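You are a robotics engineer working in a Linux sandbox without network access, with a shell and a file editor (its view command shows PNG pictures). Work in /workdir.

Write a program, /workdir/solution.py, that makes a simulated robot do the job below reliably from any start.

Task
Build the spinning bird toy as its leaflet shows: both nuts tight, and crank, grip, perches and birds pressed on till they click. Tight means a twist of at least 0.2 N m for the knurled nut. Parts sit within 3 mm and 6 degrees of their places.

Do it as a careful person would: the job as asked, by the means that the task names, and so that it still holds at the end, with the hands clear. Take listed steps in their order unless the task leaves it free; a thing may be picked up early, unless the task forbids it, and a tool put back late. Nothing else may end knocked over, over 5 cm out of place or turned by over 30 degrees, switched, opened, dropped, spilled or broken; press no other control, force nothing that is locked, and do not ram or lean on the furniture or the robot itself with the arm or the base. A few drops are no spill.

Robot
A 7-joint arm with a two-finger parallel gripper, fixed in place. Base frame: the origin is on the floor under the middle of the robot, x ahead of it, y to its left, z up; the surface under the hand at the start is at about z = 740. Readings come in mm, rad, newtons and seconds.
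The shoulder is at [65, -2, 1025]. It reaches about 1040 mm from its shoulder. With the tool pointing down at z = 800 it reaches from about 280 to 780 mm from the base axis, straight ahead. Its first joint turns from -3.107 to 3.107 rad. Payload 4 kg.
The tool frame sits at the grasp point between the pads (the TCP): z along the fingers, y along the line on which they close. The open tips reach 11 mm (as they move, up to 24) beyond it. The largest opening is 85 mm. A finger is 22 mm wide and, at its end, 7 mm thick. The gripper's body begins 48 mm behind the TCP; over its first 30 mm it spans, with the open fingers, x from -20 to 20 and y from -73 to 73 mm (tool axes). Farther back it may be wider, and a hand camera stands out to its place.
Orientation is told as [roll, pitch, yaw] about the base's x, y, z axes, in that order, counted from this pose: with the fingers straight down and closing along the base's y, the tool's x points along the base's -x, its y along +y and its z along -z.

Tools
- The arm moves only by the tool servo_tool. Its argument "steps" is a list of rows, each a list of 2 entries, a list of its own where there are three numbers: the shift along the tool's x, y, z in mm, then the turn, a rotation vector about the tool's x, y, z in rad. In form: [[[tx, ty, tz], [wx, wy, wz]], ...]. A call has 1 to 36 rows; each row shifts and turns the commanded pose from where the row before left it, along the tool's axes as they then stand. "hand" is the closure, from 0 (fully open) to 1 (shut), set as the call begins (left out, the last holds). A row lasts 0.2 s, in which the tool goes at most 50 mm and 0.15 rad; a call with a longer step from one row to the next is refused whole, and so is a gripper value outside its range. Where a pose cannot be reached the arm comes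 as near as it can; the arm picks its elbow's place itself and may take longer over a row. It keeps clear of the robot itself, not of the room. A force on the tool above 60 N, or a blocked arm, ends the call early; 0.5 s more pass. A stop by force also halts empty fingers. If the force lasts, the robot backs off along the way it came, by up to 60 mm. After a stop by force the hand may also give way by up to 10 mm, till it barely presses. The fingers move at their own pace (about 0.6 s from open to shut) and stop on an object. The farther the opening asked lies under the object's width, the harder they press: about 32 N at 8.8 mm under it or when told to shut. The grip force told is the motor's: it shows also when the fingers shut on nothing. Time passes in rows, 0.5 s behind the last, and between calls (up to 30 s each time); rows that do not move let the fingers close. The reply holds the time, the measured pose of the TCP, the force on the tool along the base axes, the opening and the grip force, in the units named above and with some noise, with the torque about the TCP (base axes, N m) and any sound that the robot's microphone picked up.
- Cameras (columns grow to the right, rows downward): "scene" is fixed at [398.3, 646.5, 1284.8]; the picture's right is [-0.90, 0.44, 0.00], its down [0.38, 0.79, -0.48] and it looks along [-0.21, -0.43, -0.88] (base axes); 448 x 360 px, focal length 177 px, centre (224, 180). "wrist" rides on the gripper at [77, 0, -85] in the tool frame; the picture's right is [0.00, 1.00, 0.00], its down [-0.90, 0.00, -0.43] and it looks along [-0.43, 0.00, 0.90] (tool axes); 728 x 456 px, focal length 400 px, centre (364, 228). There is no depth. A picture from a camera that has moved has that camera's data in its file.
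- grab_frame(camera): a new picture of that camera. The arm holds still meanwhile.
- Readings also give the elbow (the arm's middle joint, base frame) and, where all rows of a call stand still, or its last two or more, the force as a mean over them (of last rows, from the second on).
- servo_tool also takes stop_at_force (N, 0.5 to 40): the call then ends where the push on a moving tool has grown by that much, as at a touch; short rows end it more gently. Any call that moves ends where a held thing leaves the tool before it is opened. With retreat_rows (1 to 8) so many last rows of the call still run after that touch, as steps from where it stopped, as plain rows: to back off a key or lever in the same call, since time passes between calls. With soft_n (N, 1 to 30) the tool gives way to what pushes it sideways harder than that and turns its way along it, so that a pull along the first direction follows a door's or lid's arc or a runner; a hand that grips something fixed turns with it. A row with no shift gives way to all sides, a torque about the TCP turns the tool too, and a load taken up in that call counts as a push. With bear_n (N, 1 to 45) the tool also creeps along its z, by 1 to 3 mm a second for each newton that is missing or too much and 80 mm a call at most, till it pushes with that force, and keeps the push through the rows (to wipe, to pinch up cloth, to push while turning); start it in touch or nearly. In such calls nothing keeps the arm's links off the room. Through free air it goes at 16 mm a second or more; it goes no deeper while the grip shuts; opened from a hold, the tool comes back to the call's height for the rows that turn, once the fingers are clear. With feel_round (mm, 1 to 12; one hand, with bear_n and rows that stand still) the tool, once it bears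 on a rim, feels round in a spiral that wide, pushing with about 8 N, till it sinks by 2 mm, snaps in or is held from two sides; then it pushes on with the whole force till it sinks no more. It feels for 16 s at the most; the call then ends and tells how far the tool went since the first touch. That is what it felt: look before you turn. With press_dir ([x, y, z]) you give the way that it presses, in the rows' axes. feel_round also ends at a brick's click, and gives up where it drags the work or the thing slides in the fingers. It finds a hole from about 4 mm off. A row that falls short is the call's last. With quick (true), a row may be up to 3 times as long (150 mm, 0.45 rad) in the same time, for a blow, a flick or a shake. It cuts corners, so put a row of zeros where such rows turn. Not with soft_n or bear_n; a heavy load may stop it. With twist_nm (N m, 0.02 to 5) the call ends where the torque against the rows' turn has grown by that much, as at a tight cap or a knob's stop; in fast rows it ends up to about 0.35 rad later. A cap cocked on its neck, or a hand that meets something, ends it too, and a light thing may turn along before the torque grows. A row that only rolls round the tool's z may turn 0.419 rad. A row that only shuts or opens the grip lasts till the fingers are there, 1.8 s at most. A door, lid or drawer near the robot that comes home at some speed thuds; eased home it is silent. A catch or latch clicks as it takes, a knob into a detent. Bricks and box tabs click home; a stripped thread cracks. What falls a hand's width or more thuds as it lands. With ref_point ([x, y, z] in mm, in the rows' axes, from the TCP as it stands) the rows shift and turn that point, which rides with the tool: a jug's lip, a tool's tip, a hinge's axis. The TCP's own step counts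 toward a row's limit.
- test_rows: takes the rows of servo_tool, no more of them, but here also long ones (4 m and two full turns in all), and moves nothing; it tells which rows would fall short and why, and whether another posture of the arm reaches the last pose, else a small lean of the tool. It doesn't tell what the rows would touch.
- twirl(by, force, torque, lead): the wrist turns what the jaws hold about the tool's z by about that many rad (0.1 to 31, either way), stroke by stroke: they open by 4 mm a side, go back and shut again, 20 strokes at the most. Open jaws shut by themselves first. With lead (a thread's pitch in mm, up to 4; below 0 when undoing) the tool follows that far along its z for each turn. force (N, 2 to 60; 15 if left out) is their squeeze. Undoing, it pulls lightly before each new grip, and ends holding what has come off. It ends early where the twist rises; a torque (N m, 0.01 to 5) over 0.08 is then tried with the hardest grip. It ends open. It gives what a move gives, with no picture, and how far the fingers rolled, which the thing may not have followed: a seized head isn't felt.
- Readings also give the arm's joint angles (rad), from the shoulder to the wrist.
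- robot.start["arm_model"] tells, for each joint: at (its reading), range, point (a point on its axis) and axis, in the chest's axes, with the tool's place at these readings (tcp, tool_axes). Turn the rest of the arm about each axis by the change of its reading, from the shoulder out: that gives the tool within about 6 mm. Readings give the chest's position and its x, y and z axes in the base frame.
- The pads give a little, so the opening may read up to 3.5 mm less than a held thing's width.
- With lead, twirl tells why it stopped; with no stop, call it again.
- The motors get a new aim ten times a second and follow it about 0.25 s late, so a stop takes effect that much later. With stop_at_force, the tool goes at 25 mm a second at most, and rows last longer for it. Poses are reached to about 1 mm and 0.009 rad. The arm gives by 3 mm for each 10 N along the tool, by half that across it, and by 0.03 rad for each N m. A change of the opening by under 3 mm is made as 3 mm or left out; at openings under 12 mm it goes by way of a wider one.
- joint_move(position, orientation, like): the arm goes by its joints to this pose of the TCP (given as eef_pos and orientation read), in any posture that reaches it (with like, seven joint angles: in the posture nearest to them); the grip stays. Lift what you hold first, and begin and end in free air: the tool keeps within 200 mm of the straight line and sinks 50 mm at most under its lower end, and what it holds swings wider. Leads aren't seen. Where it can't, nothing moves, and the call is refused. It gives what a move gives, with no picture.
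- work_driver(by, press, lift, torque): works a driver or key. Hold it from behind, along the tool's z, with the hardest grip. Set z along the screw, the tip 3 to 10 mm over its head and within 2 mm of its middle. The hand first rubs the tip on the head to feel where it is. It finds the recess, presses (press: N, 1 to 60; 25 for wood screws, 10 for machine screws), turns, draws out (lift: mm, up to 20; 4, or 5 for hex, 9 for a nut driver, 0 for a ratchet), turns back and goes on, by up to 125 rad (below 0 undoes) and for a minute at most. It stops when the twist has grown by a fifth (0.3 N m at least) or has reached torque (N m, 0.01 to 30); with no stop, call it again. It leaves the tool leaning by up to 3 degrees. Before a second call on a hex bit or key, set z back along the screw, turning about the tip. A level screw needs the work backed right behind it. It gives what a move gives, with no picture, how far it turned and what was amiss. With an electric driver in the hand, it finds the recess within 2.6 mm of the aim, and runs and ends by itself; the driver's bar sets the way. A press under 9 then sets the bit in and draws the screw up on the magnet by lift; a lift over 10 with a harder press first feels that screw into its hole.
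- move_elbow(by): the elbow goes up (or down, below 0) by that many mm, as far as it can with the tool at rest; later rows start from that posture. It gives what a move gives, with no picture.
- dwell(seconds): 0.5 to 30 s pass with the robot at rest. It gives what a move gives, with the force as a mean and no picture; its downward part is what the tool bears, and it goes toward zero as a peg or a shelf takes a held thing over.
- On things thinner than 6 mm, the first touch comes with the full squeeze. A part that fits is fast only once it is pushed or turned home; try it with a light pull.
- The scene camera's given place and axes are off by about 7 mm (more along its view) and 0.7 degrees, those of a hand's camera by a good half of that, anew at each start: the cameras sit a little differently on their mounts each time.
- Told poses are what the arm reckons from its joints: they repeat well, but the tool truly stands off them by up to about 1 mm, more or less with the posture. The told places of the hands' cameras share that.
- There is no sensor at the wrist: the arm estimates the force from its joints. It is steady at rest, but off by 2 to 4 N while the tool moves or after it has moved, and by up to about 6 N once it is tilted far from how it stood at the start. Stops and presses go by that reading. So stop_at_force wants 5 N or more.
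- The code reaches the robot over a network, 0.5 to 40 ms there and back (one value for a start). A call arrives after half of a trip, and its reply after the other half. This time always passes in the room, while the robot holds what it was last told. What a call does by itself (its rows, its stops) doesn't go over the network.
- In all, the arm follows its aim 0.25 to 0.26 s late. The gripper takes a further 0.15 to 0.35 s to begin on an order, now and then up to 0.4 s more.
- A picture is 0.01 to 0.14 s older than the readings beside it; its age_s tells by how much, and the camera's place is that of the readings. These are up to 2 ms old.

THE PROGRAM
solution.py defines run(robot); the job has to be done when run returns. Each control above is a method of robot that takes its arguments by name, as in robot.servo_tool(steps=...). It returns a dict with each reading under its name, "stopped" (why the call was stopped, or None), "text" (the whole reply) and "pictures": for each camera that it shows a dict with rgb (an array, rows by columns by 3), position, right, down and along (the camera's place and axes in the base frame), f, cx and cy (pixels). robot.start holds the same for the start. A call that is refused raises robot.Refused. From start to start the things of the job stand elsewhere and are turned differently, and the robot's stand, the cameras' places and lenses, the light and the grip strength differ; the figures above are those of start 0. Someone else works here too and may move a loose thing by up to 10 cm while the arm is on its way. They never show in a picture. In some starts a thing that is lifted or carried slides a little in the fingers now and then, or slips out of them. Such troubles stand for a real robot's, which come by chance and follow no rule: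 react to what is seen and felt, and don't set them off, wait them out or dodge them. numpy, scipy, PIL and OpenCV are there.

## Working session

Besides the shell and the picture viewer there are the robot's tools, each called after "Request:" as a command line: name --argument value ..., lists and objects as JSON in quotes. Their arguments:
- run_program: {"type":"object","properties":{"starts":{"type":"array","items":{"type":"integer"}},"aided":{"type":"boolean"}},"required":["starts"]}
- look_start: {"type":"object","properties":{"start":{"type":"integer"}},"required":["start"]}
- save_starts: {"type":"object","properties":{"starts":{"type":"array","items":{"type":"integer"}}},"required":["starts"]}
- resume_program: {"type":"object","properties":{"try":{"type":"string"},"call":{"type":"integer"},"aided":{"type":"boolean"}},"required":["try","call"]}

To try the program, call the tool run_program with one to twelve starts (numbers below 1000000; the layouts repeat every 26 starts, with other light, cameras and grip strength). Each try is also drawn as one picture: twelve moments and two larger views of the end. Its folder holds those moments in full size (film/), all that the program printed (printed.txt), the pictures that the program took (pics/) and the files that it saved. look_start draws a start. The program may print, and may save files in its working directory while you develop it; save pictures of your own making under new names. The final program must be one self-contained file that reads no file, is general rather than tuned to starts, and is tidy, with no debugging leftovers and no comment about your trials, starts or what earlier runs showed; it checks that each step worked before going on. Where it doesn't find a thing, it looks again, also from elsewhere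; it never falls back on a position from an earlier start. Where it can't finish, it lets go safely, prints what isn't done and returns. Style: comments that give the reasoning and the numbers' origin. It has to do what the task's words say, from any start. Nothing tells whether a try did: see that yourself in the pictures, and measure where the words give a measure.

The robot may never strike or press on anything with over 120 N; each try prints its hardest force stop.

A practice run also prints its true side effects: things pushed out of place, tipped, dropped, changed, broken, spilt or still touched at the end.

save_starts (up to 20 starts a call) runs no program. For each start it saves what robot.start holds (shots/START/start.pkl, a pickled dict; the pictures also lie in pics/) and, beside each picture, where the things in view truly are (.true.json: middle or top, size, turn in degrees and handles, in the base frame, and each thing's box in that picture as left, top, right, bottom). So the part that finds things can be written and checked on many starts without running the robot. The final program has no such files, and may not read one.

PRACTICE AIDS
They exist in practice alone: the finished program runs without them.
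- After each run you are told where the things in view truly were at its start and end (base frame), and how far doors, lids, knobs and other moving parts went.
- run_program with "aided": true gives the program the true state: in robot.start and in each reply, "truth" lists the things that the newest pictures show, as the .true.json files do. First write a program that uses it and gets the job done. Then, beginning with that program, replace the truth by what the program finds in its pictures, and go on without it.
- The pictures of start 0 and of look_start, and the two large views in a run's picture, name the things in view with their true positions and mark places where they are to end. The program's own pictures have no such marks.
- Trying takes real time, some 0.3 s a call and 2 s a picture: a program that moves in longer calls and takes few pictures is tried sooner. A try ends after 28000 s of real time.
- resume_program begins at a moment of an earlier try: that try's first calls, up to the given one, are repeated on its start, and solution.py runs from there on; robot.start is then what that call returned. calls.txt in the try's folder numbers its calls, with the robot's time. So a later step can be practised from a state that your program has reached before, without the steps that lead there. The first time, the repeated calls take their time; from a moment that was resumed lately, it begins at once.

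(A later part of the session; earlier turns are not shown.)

```bash
cd /workdir && cat src/p0*.py src/p1*.py src/p2*.py
```

```text
import copy

import cv2
import numpy as np
from scipy.optimize import least_squares
from scipy.spatial import ConvexHull, cKDTree
from scipy.spatial.transform import Rotation

# ----------------------------------------------------------------------------------------------
# Poses: 4 x 4 matrices, mm and rad
# ----------------------------------------------------------------------------------------------

X, Y, Z = np.eye(3)
TURN = 2 * np.pi
DOWN = np.diag([-1.0, 1.0, -1.0])    # the tool's axes at the told orientation [0, 0, 0]
rad = np.radians


def pose(position=(0, 0, 0), axes=np.eye(3)):
    m = np.eye(4)
    m[:3, :3], m[:3, 3] = axes, position
    return m


def rot(vector):
    return cv2.Rodrigues(np.asarray(vector, float))[0]


def rotvec(axes):
    return Rotation.from_matrix(axes[..., :3, :3]).as_rotvec()


def turned(vector):
    return pose(axes=rot(vector))


def inv(m):
    return pose(-m[:3, :3].T @ m[:3, 3], m[:3, :3].T)


def carry(m, points):
    """The points, given in the frame m, in that frame's parent."""
    return np.asarray(points, float) @ m[:3, :3].T + m[:3, 3]


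def moved(m, shift):
    """The pose m, shifted along its parent's axes."""
    return pose(m[:3, 3] + shift, m[:3, :3])


def unit(v):
    v = np.asarray(v, float)
    return v / (np.linalg.norm(v, axis=-1, keepdims=True) + 1e-12)


def length(v):
    return np.linalg.norm(v, axis=-1)


def wrap(angle, period=TURN):
    return (angle + period / 2) % period - period / 2


def heading(v):
    return np.arctan2(v[..., 1], v[..., 0])


def level(angle):
    """The level unit vector with that heading."""
    return np.array([np.cos(angle), np.sin(angle), 0.0])


def angle_between(a, b):
    return np.arccos(np.clip(np.sum(unit(a) * unit(b), axis=-1), -1, 1))


def swing(a, b):
    """The shortest turn that takes the direction a to b, as a rotation vector."""
    axis = np.cross(a, b)
    if length(axis) < 1e-9:
        axis = np.cross(a, X if abs(unit(a)[0]) < 0.9 else Y)
    return unit(axis) * angle_between(a, b)


def apart(a, b):
    """Distance and angle between two poses."""
    return length(a[:3, 3] - b[:3, 3]), length(rotvec(a[:3, :3].T @ b[:3, :3]))


# ----------------------------------------------------------------------------------------------
# The kit: shapes as measured in close pictures, each in its own frame with z up as it is mounted
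# ----------------------------------------------------------------------------------------------

TABLE_Z = 740.0
BOARD_HALF, BOARD_THICK = np.array([430.0, 165.0]), 10.0
# The hand camera in the tool frame as told (columns: right, down, along); calibrated at each start.
MOUNT = pose([76.85, 0, -84.35], rot(Y * -0.4457) @ rot(Z * np.pi / 2))


def circle(radius, z=0.0, x=0.0, count=28):
    angles = np.arange(count) * TURN / count
    return np.c_[x + radius * np.cos(angles), radius * np.sin(angles), np.full(count, z)]


def cylinder(radius, bottom, top, chamfer=0.0, x=0.0):
    rings = [circle(radius, bottom, x), circle(radius - chamfer, top, x)]
    if chamfer:
        rings.append(circle(radius, top - chamfer, x))
    return np.vstack(rings)


def slab(x0, x1, half, bottom, top, corner=0.0):
    """A plate with rounded corners."""
    ring = circle(corner, count=16) @ rot(Z * TURN / 32).T * [1, 1, 0]
    side = circle(1, count=16) @ rot(Z * TURN / 32).T > 0
    ring[:, 0] += np.where(side[:, 0], x1 - corner, x0 + corner)
    ring[:, 1] += np.where(side[:, 1], half - corner, corner - half)
    return np.vstack([ring + Z * bottom, ring + Z * top])


def mirrored(points):
    points = np.array(points, float)
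    return np.vstack([points, points[points[:, 1] != 0] * [1, -1, 1]])


class Shape:
    """Convex pieces (colour, corners), and circles on upper faces (colour, x, z, radius).

    A circle's colour lies inside it; with a negative radius it lies outside, as round a hole.
    """

    def __init__(self, pieces, circles=()):
        self.pieces, self.circles = pieces, circles
        self.colour = pieces[0][0]
        hulls = [ConvexHull(corners) for _, corners in pieces]
        planes = [np.unique(np.round(hull.equations, 3), axis=0) for hull in hulls]
        self.planes = np.vstack(planes)
        self.firsts = np.cumsum([0] + [len(p) for p in planes[:-1]])
        self.corners = np.vstack([corners for _, corners in pieces])
        self.middle = (self.corners.min(0) + self.corners.max(0)) / 2
        self.radius = length(self.corners - self.middle).max()
        self.hulls, self.skins = hulls, {}

    def skin(self, spacing=2.5):
        """Points on the pieces' surfaces, and the piece that each belongs to."""
        if spacing not in self.skins:
            points, owners = [], []
            for index, hull in enumerate(self.hulls):
                found = []
                for a, b, c in hull.points[hull.simplices]:
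                    n = int(max(length(a - b), length(b - c), length(c - a)) / spacing * 1.5) + 1
                    i, j = np.triu_indices(n + 1)
                    found.append(a + np.outer(i, b - a) / n + np.outer(n - j, c - a) / n)
                found = np.vstack(found)
                keep = np.unique(np.round(found / spacing), axis=0, return_index=True)[1]
                points.append(found[keep])
                owners.append(np.full(len(keep), index))
            self.skins[spacing] = np.vstack(points), np.concatenate(owners)
        return self.skins[spacing]

    def hits(self, eye, rays):
        """How far along each ray (rows) each piece (columns) is met; infinite for a miss."""
        slope = rays @ self.planes[:, :3].T
        reach = -(self.planes[:, :3] @ eye + self.planes[:, 3]) / np.where(slope == 0, 1e-12, slope)
        enter = np.maximum.reduceat(np.where(slope < 0, reach, -np.inf), self.firsts, axis=1)
        leave = np.minimum.reduceat(np.where(slope >= 0, reach, np.inf), self.firsts, axis=1)
        return np.where((enter < leave) & (leave > 0), enter, np.inf)


# The base's frame lies in the middle of its top face, with x from the green to the blue pin.
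PINS = {"green": -77.8, "red": -21.1, "yellow": 27.6, "blue": 76.3}
STUDS = (-125.8, 125.8)
BASE_HEIGHT, WASHER, PIN_TOP, POST_TOP, STUD_TOP = 20.8, 1.0, 18.0, 14.0, 35.0
BRIDGE_THICK, HUB_TOP, PEG, NUT_HEIGHT = 8.0, 27.0, 10.0, 14.0
CRANK_THROW, CRANK_TOP = 28.0, 21.0
TEETH = {"green": 16, "red": 12, "yellow": 12, "blue": 12}      # module 4
PERCHES = {"blue": 30.0, "yellow": 65.0, "red": 100.0}          # lengths without the peg

# Pieces of the colour "plain" hide things and are in the way, but show no usable edge.
BASE = Shape(
    [("wood", np.vstack([slab(-142.7, 142.7, 41.9, -12, -1.8, 2.7), slab(-141, 141, 40, -1, 0, 2.7)])),
     ("plain", slab(-141, 141, 40, -BASE_HEIGHT, -12, 2.7))]
    + [("metal", cylinder(2.9, 0, PIN_TOP - 0.4, 0.5, x)) for x in PINS.values()]
    + [("post", cylinder(7.9, 0, POST_TOP, 0.5, x)) for x in STUDS]
    + [("metal", cylinder(3.9, POST_TOP, STUD_TOP - 0.5, 0.7, x)) for x in STUDS],
    [(colour, x, 0, 13.0) for colour, x in PINS.items()])
BRIDGE = Shape(
    [("walnut", slab(-141, 141, 17.2, BRIDGE_THICK - 0.5, BRIDGE_THICK, 8.5)),
     ("plain", slab(-140.5, 140.5, 16.7, 0, BRIDGE_THICK - 0.5, 8.5))],
    [("hole", x, BRIDGE_THICK, 9.65) for x in PINS.values()]
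    + [("hole", x, BRIDGE_THICK, 4.6) for x in STUDS])
NUT = Shape([("metal", cylinder(12.7, 3.6, NUT_HEIGHT - 0.2, 0.2)), ("plain", cylinder(8.5, 0, 3.6))],
            [("hole", 0, NUT_HEIGHT - 0.2, 4.15)])
GRIP = Shape([("brown", cylinder(8, 0, 24, 2.4))])
CRANK = Shape([("green", cylinder(9.1, 0, 13.3)),
               ("green", np.vstack([slab(-9.1, 9, 9.1, 13.3, CRANK_TOP - 0.1, 4.6),
                                    slab(20, 34.8, 6.9, 13.3, CRANK_TOP - 0.1, 4.6)])),
               ("wood", cylinder(3.05, CRANK_TOP, CRANK_TOP + PEG, 0.7, CRANK_THROW))])


def gear_shape(colour):
    pitch = 2.0 * TEETH[colour]
    tooth = mirrored([[pitch + out, half, z] for out, half in ((-6, 3.35), (0.3, 2.45), (3.5, 0.9))
                      for z in (0, 7.9)])
    return Shape([(colour, cylinder(pitch - 5.2, 0, 7.9)), (colour, cylinder(9.35, 7.9, HUB_TOP, 1.75)),
                  ("wood", cylinder(4, HUB_TOP, HUB_TOP + PEG, 0.75))]
                 + [(colour, tooth @ rot(Z * TURN * k / TEETH[colour]).T) for k in range(TEETH[colour])])


def perch_shape(colour):
    top = PERCHES[colour]
    return Shape([(colour, cylinder(7.5, 0, top, 0.4)), ("wood", cylinder(4, top, top + PEG, 0.75))])


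def bird_shape(colour):
    """Socket, body, head, tail, beak and wings; x points to the beak."""
    body = [[-13.4, 0, 14.8], [-17, 0, 19], [13.3, 0, 15.7], [15.8, 0, 20.8], [0.2, 2.9, 25.9],
            [0, 5.4, 9.6], [-9.9, 9, 15.7], [13.3, 6.9, 16.2], [-9.3, 8, 10.4], [8.2, 7.7, 10.2],
            [5.7, 6.2, 24], [-6.2, 6.8, 22.5]]
    head = [[5.8, 0, 22.7], [9.1, 0, 30.3], [17.7, 0, 23.7], [17.5, 0, 29.4], [15, 4, 32],
            [14.3, 4, 18.9], [9.1, 4.4, 29.3], [18.9, 3.6, 26.9]]
    tail = [[-12, 3.5, 16.9], [-10.9, 3, 20.6], [-27, 6.2, 26], [-25.8, 6, 28.2]]
    beak = [[26.3, 0, 26.9], [17.6, 3.2, 26.4], [16.9, 0, 25.2], [17.3, 0, 29.5]]
    wing = np.array([[-15.3, 7.2, 22.1], [6.5, 9.2, 22.1], [-3.9, 9.2, 12.9], [-5, 8.9, 18.2]])
    return Shape([(colour, cylinder(8.05, 0, 10.6))] + [(colour, mirrored(p)) for p in (body, head, tail)]
                 + [("orange", mirrored(beak)), ("white", wing), ("white", wing * [1, -1, 1])])cat: 'src/p0*.py': No such file or directory
```

```bash
cd /workdir && cat src/p3*.py
```

```text
# ----------------------------------------------------------------------------------------------
# The arm
# ----------------------------------------------------------------------------------------------

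# Link lengths, read off robot.start["arm_model"] with all joints at zero.
SHOULDER = np.array([60.0, 0.0, 1025.0])
UPPER_ARM, FOREARM, WRIST_TO_TCP = 420.8, 314.4, 309.5
OPEN = 85.0                          # the largest opening
ROW_MM, ROW_RAD, ROW_ROLL = 48.0, 0.145, 0.40     # just under what one row may do
MAX_ROWS = 36


class Trouble(Exception):
    """A step did not go as planned; the caller looks again and retries."""


def wrist_of(tool):
    return tool[..., :3, 3] - WRIST_TO_TCP * tool[..., :3, 2]


def posture(tools):
    """Shoulder-to-wrist distance, the wrist's bend and the elbow's place, with the elbow up."""
    wrist = wrist_of(tools)
    span = length(wrist - SHOULDER)
    along = unit(wrist - SHOULDER)
    up = unit(Z - along * along[..., 2:])
    run = (UPPER_ARM ** 2 - FOREARM ** 2 + span ** 2) / (2 * span)
    rise = np.sqrt(np.maximum(UPPER_ARM ** 2 - run ** 2, 0))
    elbow = SHOULDER + along * run[..., None] + up * rise[..., None]
    return span, angle_between(wrist - elbow, tools[..., :3, 2]), elbow


def spin_of(tools):
    """The tool's turn about the vertical, leaving aside its lean."""
    return np.arctan2(-tools[..., 1, 0] - tools[..., 0, 1], tools[..., 1, 1] - tools[..., 0, 0])


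def lean_of(tool):
    return swing(-Z, tool[:3, 2])


def tool_axes(lean, spin):
    return rot(lean) @ rot(Z * spin) @ DOWN


def last_joint(tools):
    """Where joint 7 stands for these poses, roughly: at 0 the camera is on the far side."""
    return wrap(spin_of(tools) - heading(wrist_of(tools) - SHOULDER) - np.pi)


def strain(tools):
    """How near poses are to the arm's limits: 0 is at ease, from 1 on they are out of reach."""
    span, bend, _ = posture(tools)
    return np.max([(span - 680) / 48, (340 - span) / 70, (bend - 1.65) / 0.33,
                   (np.abs(last_joint(tools)) - 2.5) / 0.5, 0 * span], axis=0)


def between(a, b, share):
    """The pose that lies this share of the way from a to b."""
    turn = rotvec(a[:3, :3].T @ b[:3, :3])
    return pose(a[:3, 3] + share * (b[:3, 3] - a[:3, 3]), a[:3, :3] @ rot(turn * share))


def rows_along(poses, step=ROW_MM, turn_step=ROW_RAD):
    """servo_tool rows that lead from the first pose through all the others."""
    rows = []
    for a, b in zip(poses, poses[1:]):
        distance, angle = apart(a, b)
        only_rolls = distance < 1e-6 and angle_between(a[:3, 2], b[:3, 2]) < 1e-6
        limit = max(turn_step, ROW_ROLL) if only_rolls and turn_step >= ROW_RAD else turn_step
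        count = int(np.ceil(max(distance / step, angle / limit) - 1e-6))
        for k in range(count):
            row = inv(between(a, b, k / count)) @ between(a, b, (k + 1) / count)
            shift = np.round(row[:3, 3], 6)
            rows.append([shift.tolist(), np.round(rotvec(row), 7).tolist()])
    return rows


# A reading lies up to 0.5 mm and 0.0045 rad off the commanded pose; these are the variances.
READING_NOISE = np.diag([0.4 ** 2] * 3 + [0.003 ** 2] * 3)


class Arm:
    """The robot's controls, in terms of poses in the base frame.

    Rows count from the commanded pose, which is never told. A small error in its orientation
    grows to millimetres over a long move, so a Kalman filter tracks it from the readings.
    """

    def __init__(self, robot):
        self.robot = robot
        self.bias = np.zeros(3)      # the told TCP's offset against the told camera places
        self.clicks = 0
        self.read(robot.start)
        self.forget_aim()

    def read(self, reply):
        self.reply = reply
        axes = Rotation.from_euler("xyz", reply["orientation"]).as_matrix() @ DOWN
        self.tool = pose(np.array(reply["eef_pos"]) - self.bias, axes)
        self.joints = np.array(reply["joint angles"])
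        self.width = reply["grip_width"]
        self.force = np.array(reply["ft_force"])
        self.clicks += "click" in reply["text"]
        return reply

    def forget_aim(self):
        self.aim, self.doubt = self.tool, 9 * READING_NOISE

    def track_aim(self, goal, in_free_air):
        carried = np.eye(6)
        carried[:3, 3:] = np.cross(goal[:3, 3] - self.aim[:3, 3], np.eye(3))
        self.aim, self.doubt = goal, carried @ self.doubt @ carried.T + 0.02 * READING_NOISE
        if in_free_air:
            miss = np.r_[self.tool[:3, 3] - goal[:3, 3], rotvec(self.tool @ inv(goal))]
            weighed = np.linalg.inv(self.doubt + READING_NOISE)
            self.miss = miss
            if miss @ weighed @ miss > 40:    # far beyond chance: the robot has reset its aim
                return self.forget_aim()
            gain = self.doubt @ weighed
            fix = gain @ miss
            self.aim = pose(goal[:3, 3] + fix[:3], rot(fix[3:]) @ goal[:3, :3])
            self.doubt = self.doubt - gain @ self.doubt

    def call(self, control, **arguments):
        """Runs a control that leaves the commanded pose wherever it has ended."""
        self.read(getattr(self.robot, control)(**arguments))
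        self.forget_aim()
        return self.reply

    def follow(self, poses, step=ROW_MM, turn_step=ROW_RAD, width=None, rest=0, touch=False, **options):
        """Goes through the poses. Returns False if the arm was stopped or fell short.

        touch: the move may end in contact, where the reading is no guide to the commanded pose.
        """
        rows = rows_along([self.aim] + list(poses), step, turn_step)
        rows += [[[0, 0, 0], [0, 0, 0]]] * max(rest, not rows)
        if width is not None:
            options["hand"] = float(np.clip(1 - width / OPEN, 0, 1))
        for first in range(0, len(rows), MAX_ROWS):
            reply = self.read(self.robot.servo_tool(steps=rows[first:first + MAX_ROWS], **options))
            if reply["stopped"] or "out of reach" in reply["text"]:
                self.forget_aim()
                return False
        if "bear_n" in options or "soft_n" in options:
            self.forget_aim()
        else:
            self.track_aim(poses[-1] if len(poses) else self.aim, not touch)
        return True

    def go(self, poses, **options):
        if not self.follow(poses, **options):
            raise Trouble(f"the arm stopped short ({self.reply['stopped'] or 'out of reach'})")

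    def set_width(self, width):
        self.follow([], width=width)

    def reaches(self, poses):
        """Asks the robot whether it can go through these poses from where it stands."""
        for step, turn_step in ((80, 0.3), (160, 0.5), (400, 1.0)):
            rows = rows_along([self.aim] + list(poses), step, turn_step)
            if len(rows) <= MAX_ROWS:
                break
        try:
            return not rows or "every row is in reach" in self.robot.test_rows(steps=rows)["text"]
        except self.robot.Refused:
            return False
```

```bash
cd /workdir && cat src/p4*.py
```

```text
# ----------------------------------------------------------------------------------------------
# Pictures: colours, outlines, and fitting a shape's outline to the edges seen
# ----------------------------------------------------------------------------------------------

# Hue from, hue to (degrees) and least saturation of each material, after white balance.
COLOURS = {"red": (-20, 10, 0.36), "brown": (9, 30, 0.24), "walnut": (9, 30, 0.22),
           "wood": (22, 39, 0.27), "yellow": (38, 60, 0.45), "green": (80, 150, 0.22),
           "blue": (198, 240, 0.34), "orange": (14, 36, 0.55)}


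def hue_and_saturation(rgb):
    r, g, b = np.moveaxis(rgb, -1, 0)
    top = np.maximum(np.maximum(r, g), b)
    hue = np.degrees(np.arctan2(np.sqrt(3) * (g - b), 2 * r - g - b))
    # The 12 grey levels added keep the grain of dark pixels from passing for colour.
    return hue, (top - np.minimum(np.minimum(r, g), b)) / (top + 12)


def likeness(hue, saturation, colour):
    """From 0 to 1: how well pixels match a material's colour."""
    first, last, least = COLOURS[colour]
    inside = (last - first) / 2 - np.abs(wrap(hue - (first + last) / 2, 360))
    return np.clip(0.5 + inside / 6, 0, 1) * np.clip(0.5 + (saturation - least) / 0.16, 0, 1)


class View:
    """A picture of the hand camera, with the place it was taken from."""

    def __init__(self, picture, width, mount_error=np.eye(4)):
        rgb = cv2.GaussianBlur(picture["rgb"].astype(np.float32), (0, 0), 0.6)
        # Board and table are all but grey and fill most pictures: they give the white balance.
        sample = rgb[::4, ::4].reshape(-1, 3)
        sample = sample[(sample.min(1) > 35) & (sample.max(1) < 250)]
        tints = sample / sample.mean(1, keepdims=True)
        cast = np.ones(3)
        for allowed in (0.14, 0.07):
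            grey = tints[np.abs(tints - cast).max(1) < allowed]
            cast = np.median(grey, axis=0) if len(grey) > 300 else cast
        self.rgb = rgb / cast.astype(np.float32)
        axes = np.c_[picture["right"], picture["down"], picture["along"]]
        self.told = pose(picture["position"], Rotation.from_matrix(axes).as_matrix())
        self.focal = picture["f"]
        self.centre = np.array([picture["cx"], picture["cy"]]) - 0.5
        self.size = np.array(rgb.shape[1::-1])
        self.tool = self.told @ inv(MOUNT)
        low, high = hand_boxes(width)
        self.fingers = Shape([("black", a + CORNERS * (b - a)) for a, b in zip(low[:10], high[:10])])
        self.masks = {}
        self.correct(mount_error)

    def correct(self, mount_error):
        self.camera = self.told @ mount_error
        self.eye = self.camera[:3, 3]

    def project(self, points):
        local = (points - self.eye) @ self.camera[:3, :3]
        return local[..., :2] / np.maximum(local[..., 2:], 1e-3) * self.focal + self.centre

    def rays(self, pixels):
        flat = (np.asarray(pixels, float) - self.centre) / self.focal
        return unit(np.insert(flat, 2, 1.0, axis=-1)) @ self.camera[:3, :3].T

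    def on_plane(self, pixels, z):
        rays = self.rays(pixels)
        return self.eye + rays * (z - self.eye[2]) / np.minimum(rays[..., 2:], -1e-3)

    def inside(self, pixels, margin=2):
        return np.all((pixels > margin) & (pixels < self.size - 1 - margin), axis=-1)

    def sample(self, pixels, image=None):
        grid = np.asarray(pixels, np.float32)
        return cv2.remap(self.rgb if image is None else image, grid[..., 0], grid[..., 1],
                         cv2.INTER_LINEAR, borderMode=cv2.BORDER_REPLICATE)

    def mask(self, colour, blur=0.0):
        if (colour, blur) not in self.masks:
            mask = likeness(*hue_and_saturation(self.rgb), colour).astype(np.float32)
            self.masks[colour, blur] = cv2.GaussianBlur(mask, (0, 0), blur) if blur else mask
        return self.masks[colour, blur]

    def blocked(self, rays, distances, others=()):
        """Whether the fingers, or other (shape, pose), lie on these rays before the distances."""
        hidden = np.zeros(len(rays), bool)
        for shape, place in [(self.fingers, self.tool), *others]:
            eye, local = carry(inv(place), self.eye), rays @ place[:3, :3]
            near = length(np.cross(shape.middle - eye, local)) < shape.radius
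            if near.any():
                hidden[near] |= shape.hits(eye, local[near]).min(axis=1) < distances[near]
        return hidden


def outline(shape, place, view, others=(), spacing=2.5):
    """The visible outline: points (shape's frame), outward normals (pixels), colours inside."""
    points, normals, owners = [], [], []
    loops = []
    for index, (colour, corners) in enumerate(shape.pieces):
        if colour == "plain":
            continue
        pixels = view.project(carry(place, corners))
        order = cv2.convexHull(pixels.astype(np.float32), returnPoints=False)[:, 0]
        loops.append((index, corners[order], pixels[order], 1))
    eye = carry(inv(place), view.eye)
    for index, (_, x, z, radius) in enumerate(shape.circles, len(shape.pieces)):
        corners = circle(abs(radius), z, x, 48)
        if eye[2] - z > 0.2 * length(eye - [x, 0, z]):
            loops.append((index, corners, view.project(carry(place, corners)), np.sign(radius)))
    for index, corners, pixels, side in loops:
        edges = np.roll(pixels, -1, axis=0) - pixels
        side = side * np.sign(np.sum(pixels[:, 0] * edges[:, 1] - pixels[:, 1] * edges[:, 0]))
        run = np.r_[0, np.cumsum(length(edges))]
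        at = np.arange(spacing / 2, min(run[-1], 4000), spacing)
        edge = np.searchsorted(run, at) - 1
        share = ((at - run[edge]) / (run[edge + 1] - run[edge]))[:, None]
        points.append(corners[edge] * (1 - share) + corners[(edge + 1) % len(corners)] * share)
        normals.append(side * unit(edges[edge, ::-1] * [1, -1]))
        owners.append(np.full(len(at), index))
    points, normals, owners = np.vstack(points), np.vstack(normals), np.concatenate(owners)
    colours = np.array([p[0] for p in shape.pieces] + [c[0] for c in shape.circles])
    # An edge shows where the ray just outside it meets nothing nearer, nor the same colour.
    pixels = view.project(carry(place, points))
    rays, distances = view.rays(pixels + 1.5 * normals), length(points - eye)
    met = shape.hits(eye, rays @ place[:3, :3])
    count = len(shape.pieces)
    on_face = owners >= count
    alike = (colours[:count] == colours[owners, None]) & ~on_face[:, None]
    hides = (met < distances[:, None] - np.where(on_face, 3.0, -1.0)[:, None]) | (alike & (met < 1e9))
    hides[np.flatnonzero(~on_face), owners[~on_face]] = False
    shown = ~hides.any(axis=1) & view.inside(pixels, 4) & ~view.blocked(rays, distances, others)
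    return points[shown], normals[shown], colours[owners[shown]]


def find_edges(view, pixels, normals, colours, reach):
    """How far along each normal the colour ends (pixels), and how surely (0 to 1)."""
    steps = np.arange(-reach - 4, reach + 4.01, 0.5)
    rgb = view.sample(pixels[:, None] + normals[:, None] * steps[:, None])
    hue, saturation = hue_and_saturation(rgb)
    drop = np.zeros((len(pixels), len(steps) - 16))
    for colour in np.unique(colours):
        rows = colours == colour
        light = np.log(rgb[rows].mean(axis=2) + 10)
        rise = light[:, 10:-6] - light[:, 6:-10]
        if colour in COLOURS:
            total = np.cumsum(likeness(hue[rows], saturation[rows], colour), axis=1)
            drop[rows] = (total[:, 7:-9] - total[:, 2:-14] - total[:, 13:-3] + total[:, 8:-8]) / 5
        else:    # bare metal has no colour of its own: a step of 10 % in brightness is a sure edge
            drop[rows] = np.abs(rise) / (np.abs(rise) + 0.08)
        if colour == "brown":    # its shaded side is too dark to show a hue
            drop[rows] = np.maximum(drop[rows], np.clip(rise * 2, 0, 0.7))
    offsets = steps[8:-8]
    best = np.argmax(drop * (1 - 0.4 * (offsets / reach) ** 2), axis=1)
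    rows = np.arange(len(pixels))
    sure = np.clip((drop[rows, best] - 0.15) / 0.4, 0, 1)
    # The colour test only finds the pixel; the edge lies where the mix of both sides is steepest.
    window = rgb[rows[:, None], best[:, None] + np.arange(3, 14)]
    mix = np.sum(window * unit(window[:, :2].sum(1) - window[:, -2:].sum(1))[:, None], axis=2)
    slope = np.maximum(mix[:, :-2] - mix[:, 2:], 0) ** 2 + 1e-6
    # Shading makes coloured parts look half a pixel smaller than their known sizes.
    shaded = 0.45 * np.isin(colours, list(COLOURS))
    return offsets[best] + slope @ np.arange(-2, 2.01, 0.5) / slope.sum(axis=1) + shaded, sure


class Match:
    """A shape's outline in one view, paired with the edges found near it."""

    def __init__(self, shape, place, view, reach, others=()):
        self.view = view
        self.points, self.normals, colours = outline(shape, place, view, others)
        self.found, self.sure = np.zeros((0, 2)), np.zeros(0)
        if len(self.points):
            pixels = view.project(carry(place, self.points))
            offsets, self.sure = find_edges(view, pixels, self.normals, colours, reach)
            self.found = pixels + self.normals * offsets[:, None]

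    def linearised(self, place):
        """The misses (pixels), and how a small move of the shape or the camera makes up for them."""
        view, seen = self.view, inv(self.view.camera) @ place
        local = carry(seen, self.points)
        flat = local[:, :2] / local[:, 2:]
        pull = np.c_[self.normals, -np.sum(self.normals * flat, axis=1)] * view.focal / local[:, 2:]
        own = pull @ seen[:3, :3]
        misses = np.sum((self.found - flat * view.focal - view.centre) * self.normals, axis=1)
        return misses, np.c_[own, np.cross(self.points, own)], -np.c_[pull, np.cross(local, pull)]


def nudged(place, step):
    return place @ pose(step[:3], rot(step[3:6]))


def fit(shape, place, views, reaches=(8, 5, 3, 2), others=(), prior=None):
    """Moves the shape till its outline lies on the edges in all views.

    prior: (pose, frame, six standard deviations along and about that frame's axes).
    Returns the pose, and the share of the outline that lies on an edge.
    """
    quality = 0.0
    for reach in reaches:
        matches = [Match(shape, place, view, reach, others) for view in views]
        sure = np.concatenate([match.sure for match in matches])
        if len(sure) < 12:
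            return place, 0.0
        for _ in range(3):
            misses, rows, _ = map(np.concatenate, zip(*[match.linearised(place) for match in matches]))
            weights = sure / (1 + (misses / (0.25 * reach)) ** 2)
            # Light damping holds still what the outline cannot tell, as the spin of a cylinder.
            normal = rows.T @ (rows * weights[:, None]) + np.diag([0.3] * 3 + [300.0] * 3)
            pull = rows.T @ (weights * misses)
            if prior is not None:    # neighbouring edge points err together: count them as 2 px off
                expected, frame, spread = prior
                off = inv(frame) @ place @ inv(expected) @ frame
                own = inv(frame) @ place
                lever = np.cross(own[:3, 3], own[:3, :3].T).T
                carried = np.block([[own[:3, :3], lever], [np.zeros((3, 3)), own[:3, :3]]])
                stiff = carried.T * (2.0 / np.asarray(spread, float)) ** 2
                normal += stiff @ carried
                pull -= stiff @ np.r_[off[:3, 3], rotvec(off)]
            place = nudged(place, np.linalg.solve(normal, pull))
        quality = np.mean(sure * np.exp(-(misses / 1.2) ** 2))
    return place, quality


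def calibrate(shape, place, views):
    """Finds the camera's true seat on the hand, from views of one shape from all round."""
    mount_error = np.eye(4)
    for reach in (3, 2, 2, 2):
        matches = []
        for view in views:    # at first the views disagree, so each finds its edges by itself
            own = place
            if reach == 3:
                own, _ = fit(shape, place, [view], (16, 10, 6, 4),
                             prior=(place, place, [5, 5, 5, 0.02, 0.02, 0.03]))
            matches.append(Match(shape, own, view, reach))
        sure = np.concatenate([match.sure for match in matches])
        for scale in (20, 3, 1, 0.5) if reach == 3 else (0.5, 0.5):
            misses, *rows = map(np.concatenate, zip(*[match.linearised(place) for match in matches]))
            rows, weights = np.hstack(rows), sure / (1 + (misses / scale) ** 2)
            damping = np.diag([0.3] * 3 + [300.0] * 3 + [0.3] * 3 + [1e4] * 3)
            step = np.linalg.solve(rows.T @ (rows * weights[:, None]) + damping, rows.T @ (weights * misses))
            place, mount_error = nudged(place, step), nudged(mount_error, step[6:])
            for view in views:
                view.correct(mount_error)
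    return mount_error, place, np.mean(sure * np.exp(-(misses / 1.2) ** 2))


def even_turns(step):
    """Orientations spread evenly, about that far apart."""
    count = int(2 * TURN / step ** 2)
    heights, around = 1 - (np.arange(count) + 0.5) * 2 / count, np.arange(count) * 2.39996
    ups = np.c_[np.sqrt(1 - heights ** 2)[:, None] * np.c_[np.cos(around), np.sin(around)], heights]
    spins = np.array([rot(Z * a) for a in np.linspace(0, TURN, int(TURN / step), endpoint=False)])
    return np.concatenate([rot(swing(Z, up)) @ spins for up in ups])


TURNS = even_turns(rad(18))


def rough_poses(shape, middle, views, turns=TURNS, count=4):
    """The few distinct poses near that middle in which the shape best covers its own colours."""
    points, owners = shape.skin(4.0)
    chosen = np.random.default_rng(0).permutation(len(points))[:160]
    colours = np.array([piece[0] for piece in shape.pieces])[owners[chosen]]
    points = points[chosen]
    centroid = points.mean(axis=0)

    def cover(axes, middles):
        world = (points - centroid) @ axes.transpose(0, 2, 1) + middles[:, None]
        total = np.zeros(len(axes))
        for view in views:
            pixels = view.project(world)
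            for colour in set(colours) & set(COLOURS):
                total += view.sample(pixels[:, colours == colour], view.mask(colour, 1.5)).sum(axis=1)
        return total / len(points) / len(views)

    scores = cover(turns, np.tile(middle, (len(turns), 1)))
    kept = []
    for index in np.argsort(-scores)[:300]:
        if len(kept) < 3 * count and all(np.sum(turns[index] * turns[k]) < 2.6 for k in kept):
            kept.append(index)
    axes, middles = turns[kept], np.tile(middle, (len(kept), 1))
    random = np.random.default_rng(1)
    for size in (1, 1, 0.7, 0.7, 0.4, 0.4):    # each climbs to the best of 40 poses round it
        nudges = random.normal(size=(40, 6)) * size * np.repeat([2.0, 0.14], 3)
        nudges[0] = 0
        tried = Rotation.from_rotvec(nudges[:, 3:]).as_matrix() @ axes[:, None]
        shifted = middles[:, None] + nudges[:, :3]
        scores = cover(tried.reshape(-1, 3, 3), shifted.reshape(-1, 3)).reshape(-1, 40)
        rows, best = np.arange(len(kept)), scores.argmax(axis=1)
        axes, middles = tried[rows, best], shifted[rows, best]
    return [pose(middles[k] - axes[k] @ centroid, axes[k]) for k in np.argsort(-scores.max(1))[:count]]
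```

```bash
cd /workdir && cat src/p5*.py src/p6*.py
```

```text
# ----------------------------------------------------------------------------------------------
# Room for the hand: clearances, ways and places to look from
# ----------------------------------------------------------------------------------------------

def tip_reach(width):
    """How far the fingertips lie beyond the TCP: they swing on links 57 mm long."""
    return 11.0 + (np.sqrt(57.1 ** 2 - (37.6 - (OPEN - width) / 2) ** 2) - 43.0) * 13 / 13.9


def hand_boxes(width):
    """The hand as boxes in the tool frame (low corners, high corners); the two pads come first."""
    half, tip = width / 2, tip_reach(width)
    sided = [((-11, half, tip - 38), (11, half + 7, tip)),                    # pad
             ((-9, half + 6, tip - 42), (9, half + 14, tip - 6)),             # finger
             ((-15, half + 1, tip - 62), (15, half + 24, tip - 35)),          # knuckle
             ((-20, half - 8, tip - 72), (20, min(half + 38, 73), tip - 48)),  # links
             ((-20, 0, -80), (20, 73 - (OPEN - width) * 0.12, tip - 66))]
    boxes = []
    for low, high in sided:
        boxes += [(low, high), ((low[0], -high[1], low[2]), (high[0], -low[1], high[2]))]
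    boxes += [((-38, -48, -150), (38, 48, -78)),          # body
              ((30, -24, -125), (100, 24, -72)),          # hand camera and its bracket
              ((-64, -20, -130), (-30, 20, -78)),         # box opposite the camera
              ((-46, -46, -345), (46, 46, -150)),         # wrist
              ((30, -48, -185), (88, 48, -140))]          # the arm's own camera module
    boxes = np.array(boxes, float)
    return boxes[:, 0], boxes[:, 1]


# The fingers are measured; the bulky parts of the hand are only known to a few mm.
SLACK = np.array([0.0] * 4 + [1.0] * 6 + [4.0] * 5)
CORNERS = np.array([[i, j, k] for i in (0, 1) for j in (0, 1) for k in (0, 1)], float)


def box_distances(points, low, high):
    """Signed distance of each point (rows) from each box (columns)."""
    outside = np.maximum(low - points[:, None], points[:, None] - high)
    return length(np.maximum(outside, 0)) + np.minimum(outside.max(axis=2), 0)


class Room:
    """All that the hand must keep clear of: the table, the work board and clouds of points."""

    def __init__(self):
        self.board = None
        self.clouds = {}

    def on_board(self, points, margin=0.0):
        local = carry(inv(self.board), points)
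        return np.all(np.abs(local[..., :2]) < BOARD_HALF + margin, axis=-1)

    def floor(self, points, margin=0.0):
        """The height of the surface under these points."""
        if self.board is None:
            return np.full(np.shape(points)[:-1], TABLE_Z + BOARD_THICK)
        return self.board[2, 3] - BOARD_THICK * ~self.on_board(points, margin)

    def obstacles(self, without=()):
        clouds = [cloud for name, cloud in self.clouds.items() if name not in without]
        return np.vstack(clouds) if clouds else np.zeros((0, 3))

    def headroom(self, tools, width):
        """How far the hand stays above the board or table, for each pose."""
        low, high = hand_boxes(width)
        corners = (low[:, None] + CORNERS * (high - low)[:, None]).reshape(-1, 3)
        corners = corners @ np.swapaxes(tools[..., :3, :3], -1, -2) + tools[..., None, :3, 3]
        return (corners[..., 2] - self.floor(corners) - np.repeat(SLACK, 8)).min(axis=-1)

    def clearance(self, tool, width, points, load=None):
        """The least gap to the points, and to the surface below. load: held points, tool frame."""
        low, high = hand_boxes(width)
        gap, above = 60.0, self.headroom(tool, width)
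        local = carry(inv(tool), points)
        near = local[(np.abs(local[:, :2]).max(axis=1) < 130) & (local[:, 2] < 55)]
        for part, boxes in ((near[near[:, 2] > -100], slice(0, 10)),
                            (near[near[:, 2] < -45], slice(10, None))):
            if len(part):
                gap = min(gap, (box_distances(part, low[boxes], high[boxes]) - SLACK[boxes]).min())
        # The forearm, 55 mm in radius, only matters for tall things.
        tall = points[points[:, 2] > TABLE_Z + 100]
        wrist, elbow = wrist_of(tool), posture(tool)[2]
        if len(tall):
            share = np.clip((tall - wrist) @ (elbow - wrist) / FOREARM ** 2, 0, 1)
            gap = min(gap, length(tall - wrist - share[:, None] * (elbow - wrist)).min() - 65)
        if load is not None:
            held = carry(tool, load)
            above = min(above, (held[:, 2] - self.floor(held)).min())
            close = local[np.all((local > load.min(0) - 30) & (local < load.max(0) + 30), axis=1)]
            if len(close):
                gap = min(gap, cKDTree(load).query(close)[0].min() - 2)
        return gap, above

    def is_free(self, poses, width, points, margin, load=None):
        """Whether the hand keeps the margin on its way through the poses."""
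        for a, b in zip(poses, poses[1:]):
            distance, angle = apart(a, b)
            count = int(np.ceil(max(distance, angle * 120) / 14)) or 1
            for k in range(1, count + 1):
                if min(self.clearance(between(a, b, k / count), width, points, load)) < margin:
                    return False
        return True


def within_span(tool):
    """The pose, drawn in towards the shoulder if the arm could not stretch that far."""
    out = wrist_of(tool) - SHOULDER
    allowed = np.sqrt(max(724.0 ** 2 - out[2] ** 2, 0))
    return moved(tool, -unit(out * [1, 1, 0]) * max(length(out[:2]) - allowed, 0))


def arc(start, goal, height, spin_by):
    """Up to the height, round the shoulder while the hand turns, and down to the goal."""
    lean0, lean1, spin0 = lean_of(start), lean_of(goal), spin_of(start)
    out0, out1 = wrist_of(start) - SHOULDER, wrist_of(goal) - SHOULDER
    sweep = wrap(heading(out1) - heading(out0))
    z0, z1 = max(start[2, 3], height), max(goal[2, 3], height)
    count = int(max(abs(sweep) / 0.25, abs(spin_by) / 0.58, length(lean1 - lean0) / 0.29)) + 1
    poses = []
    for share in np.linspace(0, 1, count + 1):
        axes = tool_axes(lean0 + share * (lean1 - lean0), spin0 + share * spin_by)
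        radius = length(out0[:2]) * (1 - share) + length(out1[:2]) * share
        at = SHOULDER + radius * level(heading(out0) + share * sweep) + WRIST_TO_TCP * axes[:, 2]
        at[2] = z0 + share * (z1 - z0)
        poses.append(within_span(pose(at, axes)))
    if z1 <= goal[2, 3]:
        poses.pop()
    return poses[int(z0 <= start[2, 3]):] + [goal]


def spins_between(start, goal, joint):
    """The ways to spin from one pose to the other, first the one that suits joint 7 best."""
    spin = wrap(spin_of(goal) - spin_of(start))
    sweep = wrap(heading(wrist_of(goal) - SHOULDER) - heading(wrist_of(start) - SHOULDER))
    options = sorted((spin, spin - TURN, spin + TURN), key=lambda s: abs(joint + s - sweep))
    return [s for s in options[:2] if abs(joint + s - sweep) < 4.4]


def ways(room, start, goal, width, points, load=None, joint=None):
    """Free ways from start to goal, each a list of poses, the lowest first."""
    ends = [min(room.clearance(p, width, points, load)) for p in (start, goal)]
    margin = min(10.0, max(min(ends) - 1, 0.0))
    lowest = min(start[2, 3], goal[2, 3])
    heights = [lowest] + [h for h in TABLE_Z + np.arange(70, 350, 45) if h > lowest + 20]
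    for spin in spins_between(start, goal, last_joint(start) if joint is None else joint):
        for height in heights:
            poses = arc(start, goal, height, spin)
            if room.is_free([start] + poses, width, points, margin, load):
                yield poses
                break


# Hand attitudes to look from: every 15 degrees of spin, upright or leaning in eight directions.
ATTITUDES = np.array([tool_axes(level(towards) * rad(lean), spin)
                      for lean in (0, 15, 30, 45) for spin in rad(np.arange(0, 360, 15))
                      for towards in rad(np.arange(0, 360 if lean else 1, 45))])


def viewpoints(target, distance):
    """Tool poses that show the target from that distance, a little above the picture's middle
    where the fingers never are; also the direction from the target to the camera for each."""
    sight = ATTITUDES @ unit(MOUNT[:3, :3] @ [0, -0.1, 1])
    tools = np.tile(np.eye(4), (len(ATTITUDES), 1, 1))
    tools[:, :3, :3] = ATTITUDES
    tools[:, :3, 3] = target - distance * sight - ATTITUDES @ MOUNT[:3, 3]
    return tools, -sight


# ----------------------------------------------------------------------------------------------
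# How each part can be held, and the choice of a hold that suits both ends of a move
# ----------------------------------------------------------------------------------------------

APPROACH = 35.0      # the last stretch to a part is straight along the fingers
HOVER = 7.0          # a held part waits this far above its pin while the camera checks both


class Hold:
    """The tool's pose in a part's frame. Only a final hold is steady enough to mount the part."""

    def __init__(self, tips, pitch, width, cost, final=True, frame=np.eye(4)):
        # The fingers close along the frame's y and point down its z, turned by the pitch about y.
        axes = rot(Y * pitch) @ DOWN
        self.tool = frame @ pose(tips - axes[:, 2] * tip_reach(width), axes)
        self.width, self.cost, self.final = width, cost, final


def from_above(lowest, width, pitches=(0, -15, 15, -30, 30), frames=(np.eye(4),), cost=0.0):
    """Holds along the part's axis, the pads' lower corners at that height."""
    return [Hold(Z * (lowest + 11 * abs(np.sin(pitch))), pitch, width, cost + 2 * abs(pitch), True, frame)
            for pitch in rad(pitches) for frame in frames]


def from_aside(height, bite, width, frames=(np.eye(4),), cost=0.4, final=True):
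    """Holds across the part's axis at that height, a pad's corner passing the axis by the bite.

    A lying part is stood up by one of these: at a pitch of 45 degrees the hand leans as much
    one way at the table as it leans the other way at the toy.
    """
    holds = []
    for pitch in rad([side * angle for side in (-1, 1) for angle in range(45, 136, 15)]):
        side, sin, cos = np.sign(pitch), abs(np.sin(pitch)), np.cos(pitch) + 1e-9
        across = np.array([side * abs(cos), 0, -sin * np.sign(cos)])      # along the pad's end
        chord = bite * cos / sin + min(bite / abs(cos), 22) * across[2]
        tips = np.array([-side * bite, 0, height - chord / 2]) + 11 * across
        # With a negative pitch the camera is below at the toy, where it sees socket and peg.
        holds += [Hold(tips, pitch, width, cost + (pitch > 0) * final, final and abs(pitch) < 1.1, frame)
                  for frame in frames]
    return holds


def spins(count):
    return np.array([turned(Z * TURN * k / count) for k in range(count)])


ROUND = 24           # a round part is tried in this many turns about its axis


class Part:
    """A part of the kit: where it is, where it goes, and how it may be held and laid down.

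    rests: the directions in its frame that point up when it lies on a floor;
    entry: how far above its seat it first meets its pin;
    symmetry: turns about z after which it looks the same; freedom: turns it may be mounted in.
    """

    def __init__(self, name, shape, holds, rests, parent=None, seat=(0, 0, 0), entry=PEG,
                 symmetry=1, freedom=ROUND):
        self.name, self.shape, self.rests = name, shape, unit(rests)
        self.parent, self.seat, self.entry = parent, np.array(seat, float), entry
        self.symmetry, self.freedom = symmetry, freedom
        self.kind = name.split()[-1]
        self.holds = [hold for hold in holds if self.is_clear_of(hold)]
        self.pose, self.mounted = None, False

    def is_clear_of(self, hold):
        """Whether the hand touches the part with the pads' faces alone."""
        points, owners = self.shape.skin()
        solid = np.array([colour != "orange" for colour, _ in self.shape.pieces])[owners]
        local = carry(inv(hold.tool), points[solid])
        return box_distances(local, *hand_boxes(hold.width + 2.5)).min() > 0

    def middle(self):
        return carry(self.pose, self.shape.middle)

    def same_poses(self):
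        """The poses that look like the present one; a round part's first has its y level."""
        place = self.pose
        if self.symmetry == ROUND and abs(place[2, 2]) < 0.99:
            place = place @ turned(Z * heading(place[2, :2]))
        return place @ spins(self.symmetry)

    def resting_poses(self, spot):
        """Its stable poses round that spot of a floor, in every heading."""
        poses = []
        for up in self.rests:
            axes = rot(swing(up, Z))
            origin = -(axes @ self.shape.middle) * [1, 1, 0] - Z * (self.shape.corners @ up).min()
            poses.append(pose(spot) @ spins(ROUND) @ pose(origin, axes))
        return np.concatenate(poses)


def make_kit():
    """All parts by name, in the leaflet's order."""
    crosswise, lengthwise = turned(Z * np.pi / 2), turned(X * np.pi / 2)

    def both_ways(frame):
        return frame @ spins(2)

    def by_ends(size, bite, x=0.0):
        """Holds by top and bottom, for a lying part whose sides are out of reach."""
        frame = pose([x, 0, size / 2]) @ lengthwise
        return from_aside(0, bite, size, [frame], 0.8, False)

    def by_ends_on_flank(size, bite, x):
        return [hold for frame in both_ways(crosswise) for hold in
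                from_aside(0, bite, size, [pose([x, 0, size / 2]) @ frame @ lengthwise], 0.8, False)]

    # The base is lifted by its two middle pins, between which its weight lies.
    middle = pose(X * (PINS["red"] + PINS["yellow"]) / 2)
    span = PINS["yellow"] - PINS["red"] + 6
    base = Part("base", BASE, from_above(3, span, frames=both_ways(middle @ crosswise)), [Z])
    kit = [base]
    for colour, x in PINS.items():
        kit.append(Part(f"{colour} gear", gear_shape(colour), from_above(11, 18.7), [Z], base,
                        (x, 0, WASHER), PIN_TOP - WASHER, TEETH[colour], TEETH[colour]))
    gears = dict(zip(PINS, kit[1:]))
    kit.append(Part("bridge", BRIDGE, from_above(-2, 34, (0, -12, 12, -24, 24), both_ways(middle)), [Z],
                    base, (0, 0, POST_TOP), STUD_TOP - POST_TOP, freedom=1))
    # The wrist turns a nut about the tool's z, so only holds in line with it are final.
    holds = from_above(3, 25.6, [0]) + from_above(6, 25.6, [0], cost=0.5)
    for pitch in rad(np.r_[-135:0:15, 15:136:15]):
        holds += [Hold(Z * 8.8 + rot(Y * pitch) @ [aside, 0, -depth], pitch, 25.6,
                       1.5 + abs(aside) / 20 - depth / 5, False) for depth in (5, 1.5) for aside in (0, -7, 7)]
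    for name, x in zip(("first nut", "second nut"), STUDS):
        kit.append(Part(name, NUT, holds, [Z, X, -X], base, (x, 0, POST_TOP + BRIDGE_THICK),
                        STUD_TOP - POST_TOP - BRIDGE_THICK, ROUND))
    # Crank and birds lie on a flank, so they are held by their two ends.
    ends = both_ways(pose(X * 12.9) @ crosswise)
    holds = from_aside(17, 6.5, 44, ends) + from_above(8, 44, frames=ends) + by_ends_on_flank(21, 6.5, 0)
    crank = Part("crank", CRANK, holds, [(-0.05, 1, 0), (-0.05, -1, 0)], gears["green"], Z * HUB_TOP)
    holds = from_aside(13, 6.5, 16) + from_aside(13, 4, 16, cost=2) + from_above(8, 16) + by_ends(24, 6.5)
    kit += [crank, Part("grip", GRIP, holds, [X, -X], crank, (CRANK_THROW, 0, CRANK_TOP), symmetry=ROUND)]
    for colour, top in PERCHES.items():
        height = max(top - 14, top * 0.65)
        holds = from_aside(height, 6, 15) + from_aside(height, 4, 15, cost=2) + from_above(top - 20, 15)
        holds += by_ends(top + PEG, 6) if top + PEG < OPEN - 8 else []
        kit.append(Part(f"{colour} perch", perch_shape(colour), holds, [X, -X], gears[colour],
                        Z * HUB_TOP, symmetry=ROUND))
    ends = both_ways(pose(X * -4) @ crosswise)
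    holds = from_aside(26.5, 7.5, 46, ends) + from_aside(26.5, 5, 46, ends, 2) + by_ends_on_flank(26, 6.5, -4)
    for (colour, top), perch in zip(PERCHES.items(), kit[-3:]):
        kit.append(Part(f"{colour} bird", bird_shape(colour), holds, [(0, 1, 0.05), (0, -1, 0.05)],
                        perch, Z * top))
    return {part.name: part for part in kit}


class Option:
    """One hold at one pose of the part, with the opening that has room there."""

    def __init__(self, hold, place, cost):
        self.hold, self.place, self.cost = hold, place, cost
        self.tool = place @ hold.tool
        self.opening = None


def options(room, holds, places, least_headroom=0.8):
    """The pairs of hold and pose that the arm reaches with the hand above the floor, best first."""
    found = []
    for hold in holds:
        tools = places @ hold.tool
        backed = tools @ pose(-Z * APPROACH)
        strains = np.maximum(strain(tools), strain(backed))
        fits = (strains < 0.92) & (tools[:, 2, 2] < 0.05)
        for width in (hold.width, hold.width + 8):
            fits &= room.headroom(tools, width) > least_headroom
        costs = hold.cost + 1.5 * strains ** 2 + 0.08 * last_joint(tools) ** 2
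        found += [Option(hold, places[k], costs[k]) for k in np.flatnonzero(fits)]
    return sorted(found, key=lambda option: option.cost)


def has_room(room, option, points, margins, lift=0.0):
    """Checks the way in and out. The widest free opening is noted, and a tight spot costs more."""
    if option.opening is None:
        option.opening = 0.0
        points = points[length(points - option.tool[:3, 3]) < 480]
        way = [option.tool @ pose(-Z * back) for back in (0, APPROACH / 2, APPROACH)]
        raised = [moved(option.tool, Z * up) for up in (0, lift / 2, lift)]
        gap = min(room.clearance(tool, option.hold.width, points)[0] for tool in raised)
        for margin in margins if gap > 1.5 else ():
            opening = min(option.hold.width + margin, OPEN)
            gaps, aboves = zip(*[room.clearance(tool, opening, points) for tool in way])
            if min(gaps) > 1.5 and min(aboves) > 0.5:
                option.opening = opening
                option.cost += 3 / min(gap, *gaps) + 0.05 * (margins[0] - margin)
                break
    return option.opening > 0


def best_options(room, candidates, points, margins, lift, count=3):
    """The few best candidates that have room."""
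    found = []
    for option in candidates:
        if len(found) >= count and option.cost > sorted(o.cost for o in found)[count - 1]:
            break
        if has_room(room, option, points, margins, lift):
            found.append(option)
    return sorted(found, key=lambda option: option.cost)[:count]


PICK_MARGINS, RELEASE_MARGINS = (18, 12, 8), (12, 8)


def mounting_options(room, part, hold, seats):
    return best_options(room, options(room, [hold], seats), room.obstacles([part.name]),
                        RELEASE_MARGINS, part.entry + HOVER)


def direct_picks(room, part, places, ends):
    """Picks from one of the places, with a hold for which ends gives a cost at the far end."""
    candidates = options(room, list(ends), places)
    for option in candidates:
        option.cost += ends[option.hold]
    candidates.sort(key=lambda option: option.cost)
    return best_options(room, candidates, room.obstacles([part.name]), PICK_MARGINS, 20)


def free_spots(room, part, count=5):
    """Places on the board with room all round, at an easy reach and near the part."""
    grid = np.mgrid[-380:381:20, -120:121:20, 0:1].reshape(3, -1).T
    spots = carry(room.board, grid)
    room_round = cKDTree(room.obstacles([part.name])[:, :2]).query(spots[:, :2])[0]
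    costs = (np.abs(length((spots - SHOULDER)[:, :2]) - 500) / 100 - np.minimum(room_round, 110) / 25
             + length(spots - part.middle()) / 400 + 100 * (room_round < part.shape.radius + 12))
    found = []
    for index in np.argsort(costs):
        if costs[index] < 50 and len(found) < count and all(length(spots[index] - s) > 50 for s in found):
            found.append(spots[index])
    return found


def staging_plan(room, part, ends):
    """A pick and a place to lay the part down, from where a final hold can be had."""
    points = room.obstacles([part.name])
    picks = best_options(room, options(room, part.holds, part.same_poses()), points, PICK_MARGINS, 20, 8)
    plans = []
    for spot in free_spots(room, part):
        places = part.resting_poses(spot)
        for pick in picks:
            for put in options(room, [pick.hold], places, 0.3):
                onward = options(room, list(ends), put.place @ spins(part.symmetry)[::6])
                if onward:
                    best = min(option.cost + ends[option.hold] for option in onward)
                    plans.append((pick.cost + put.cost + best, pick, put))
        for _, pick, put in sorted(plans, key=lambda plan: plan[0])[:40]:
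            if (has_room(room, put, points, RELEASE_MARGINS, 20)
                    and direct_picks(room, part, put.place @ spins(part.symmetry), ends)):
                return pick, put
        plans = []
    return None
```

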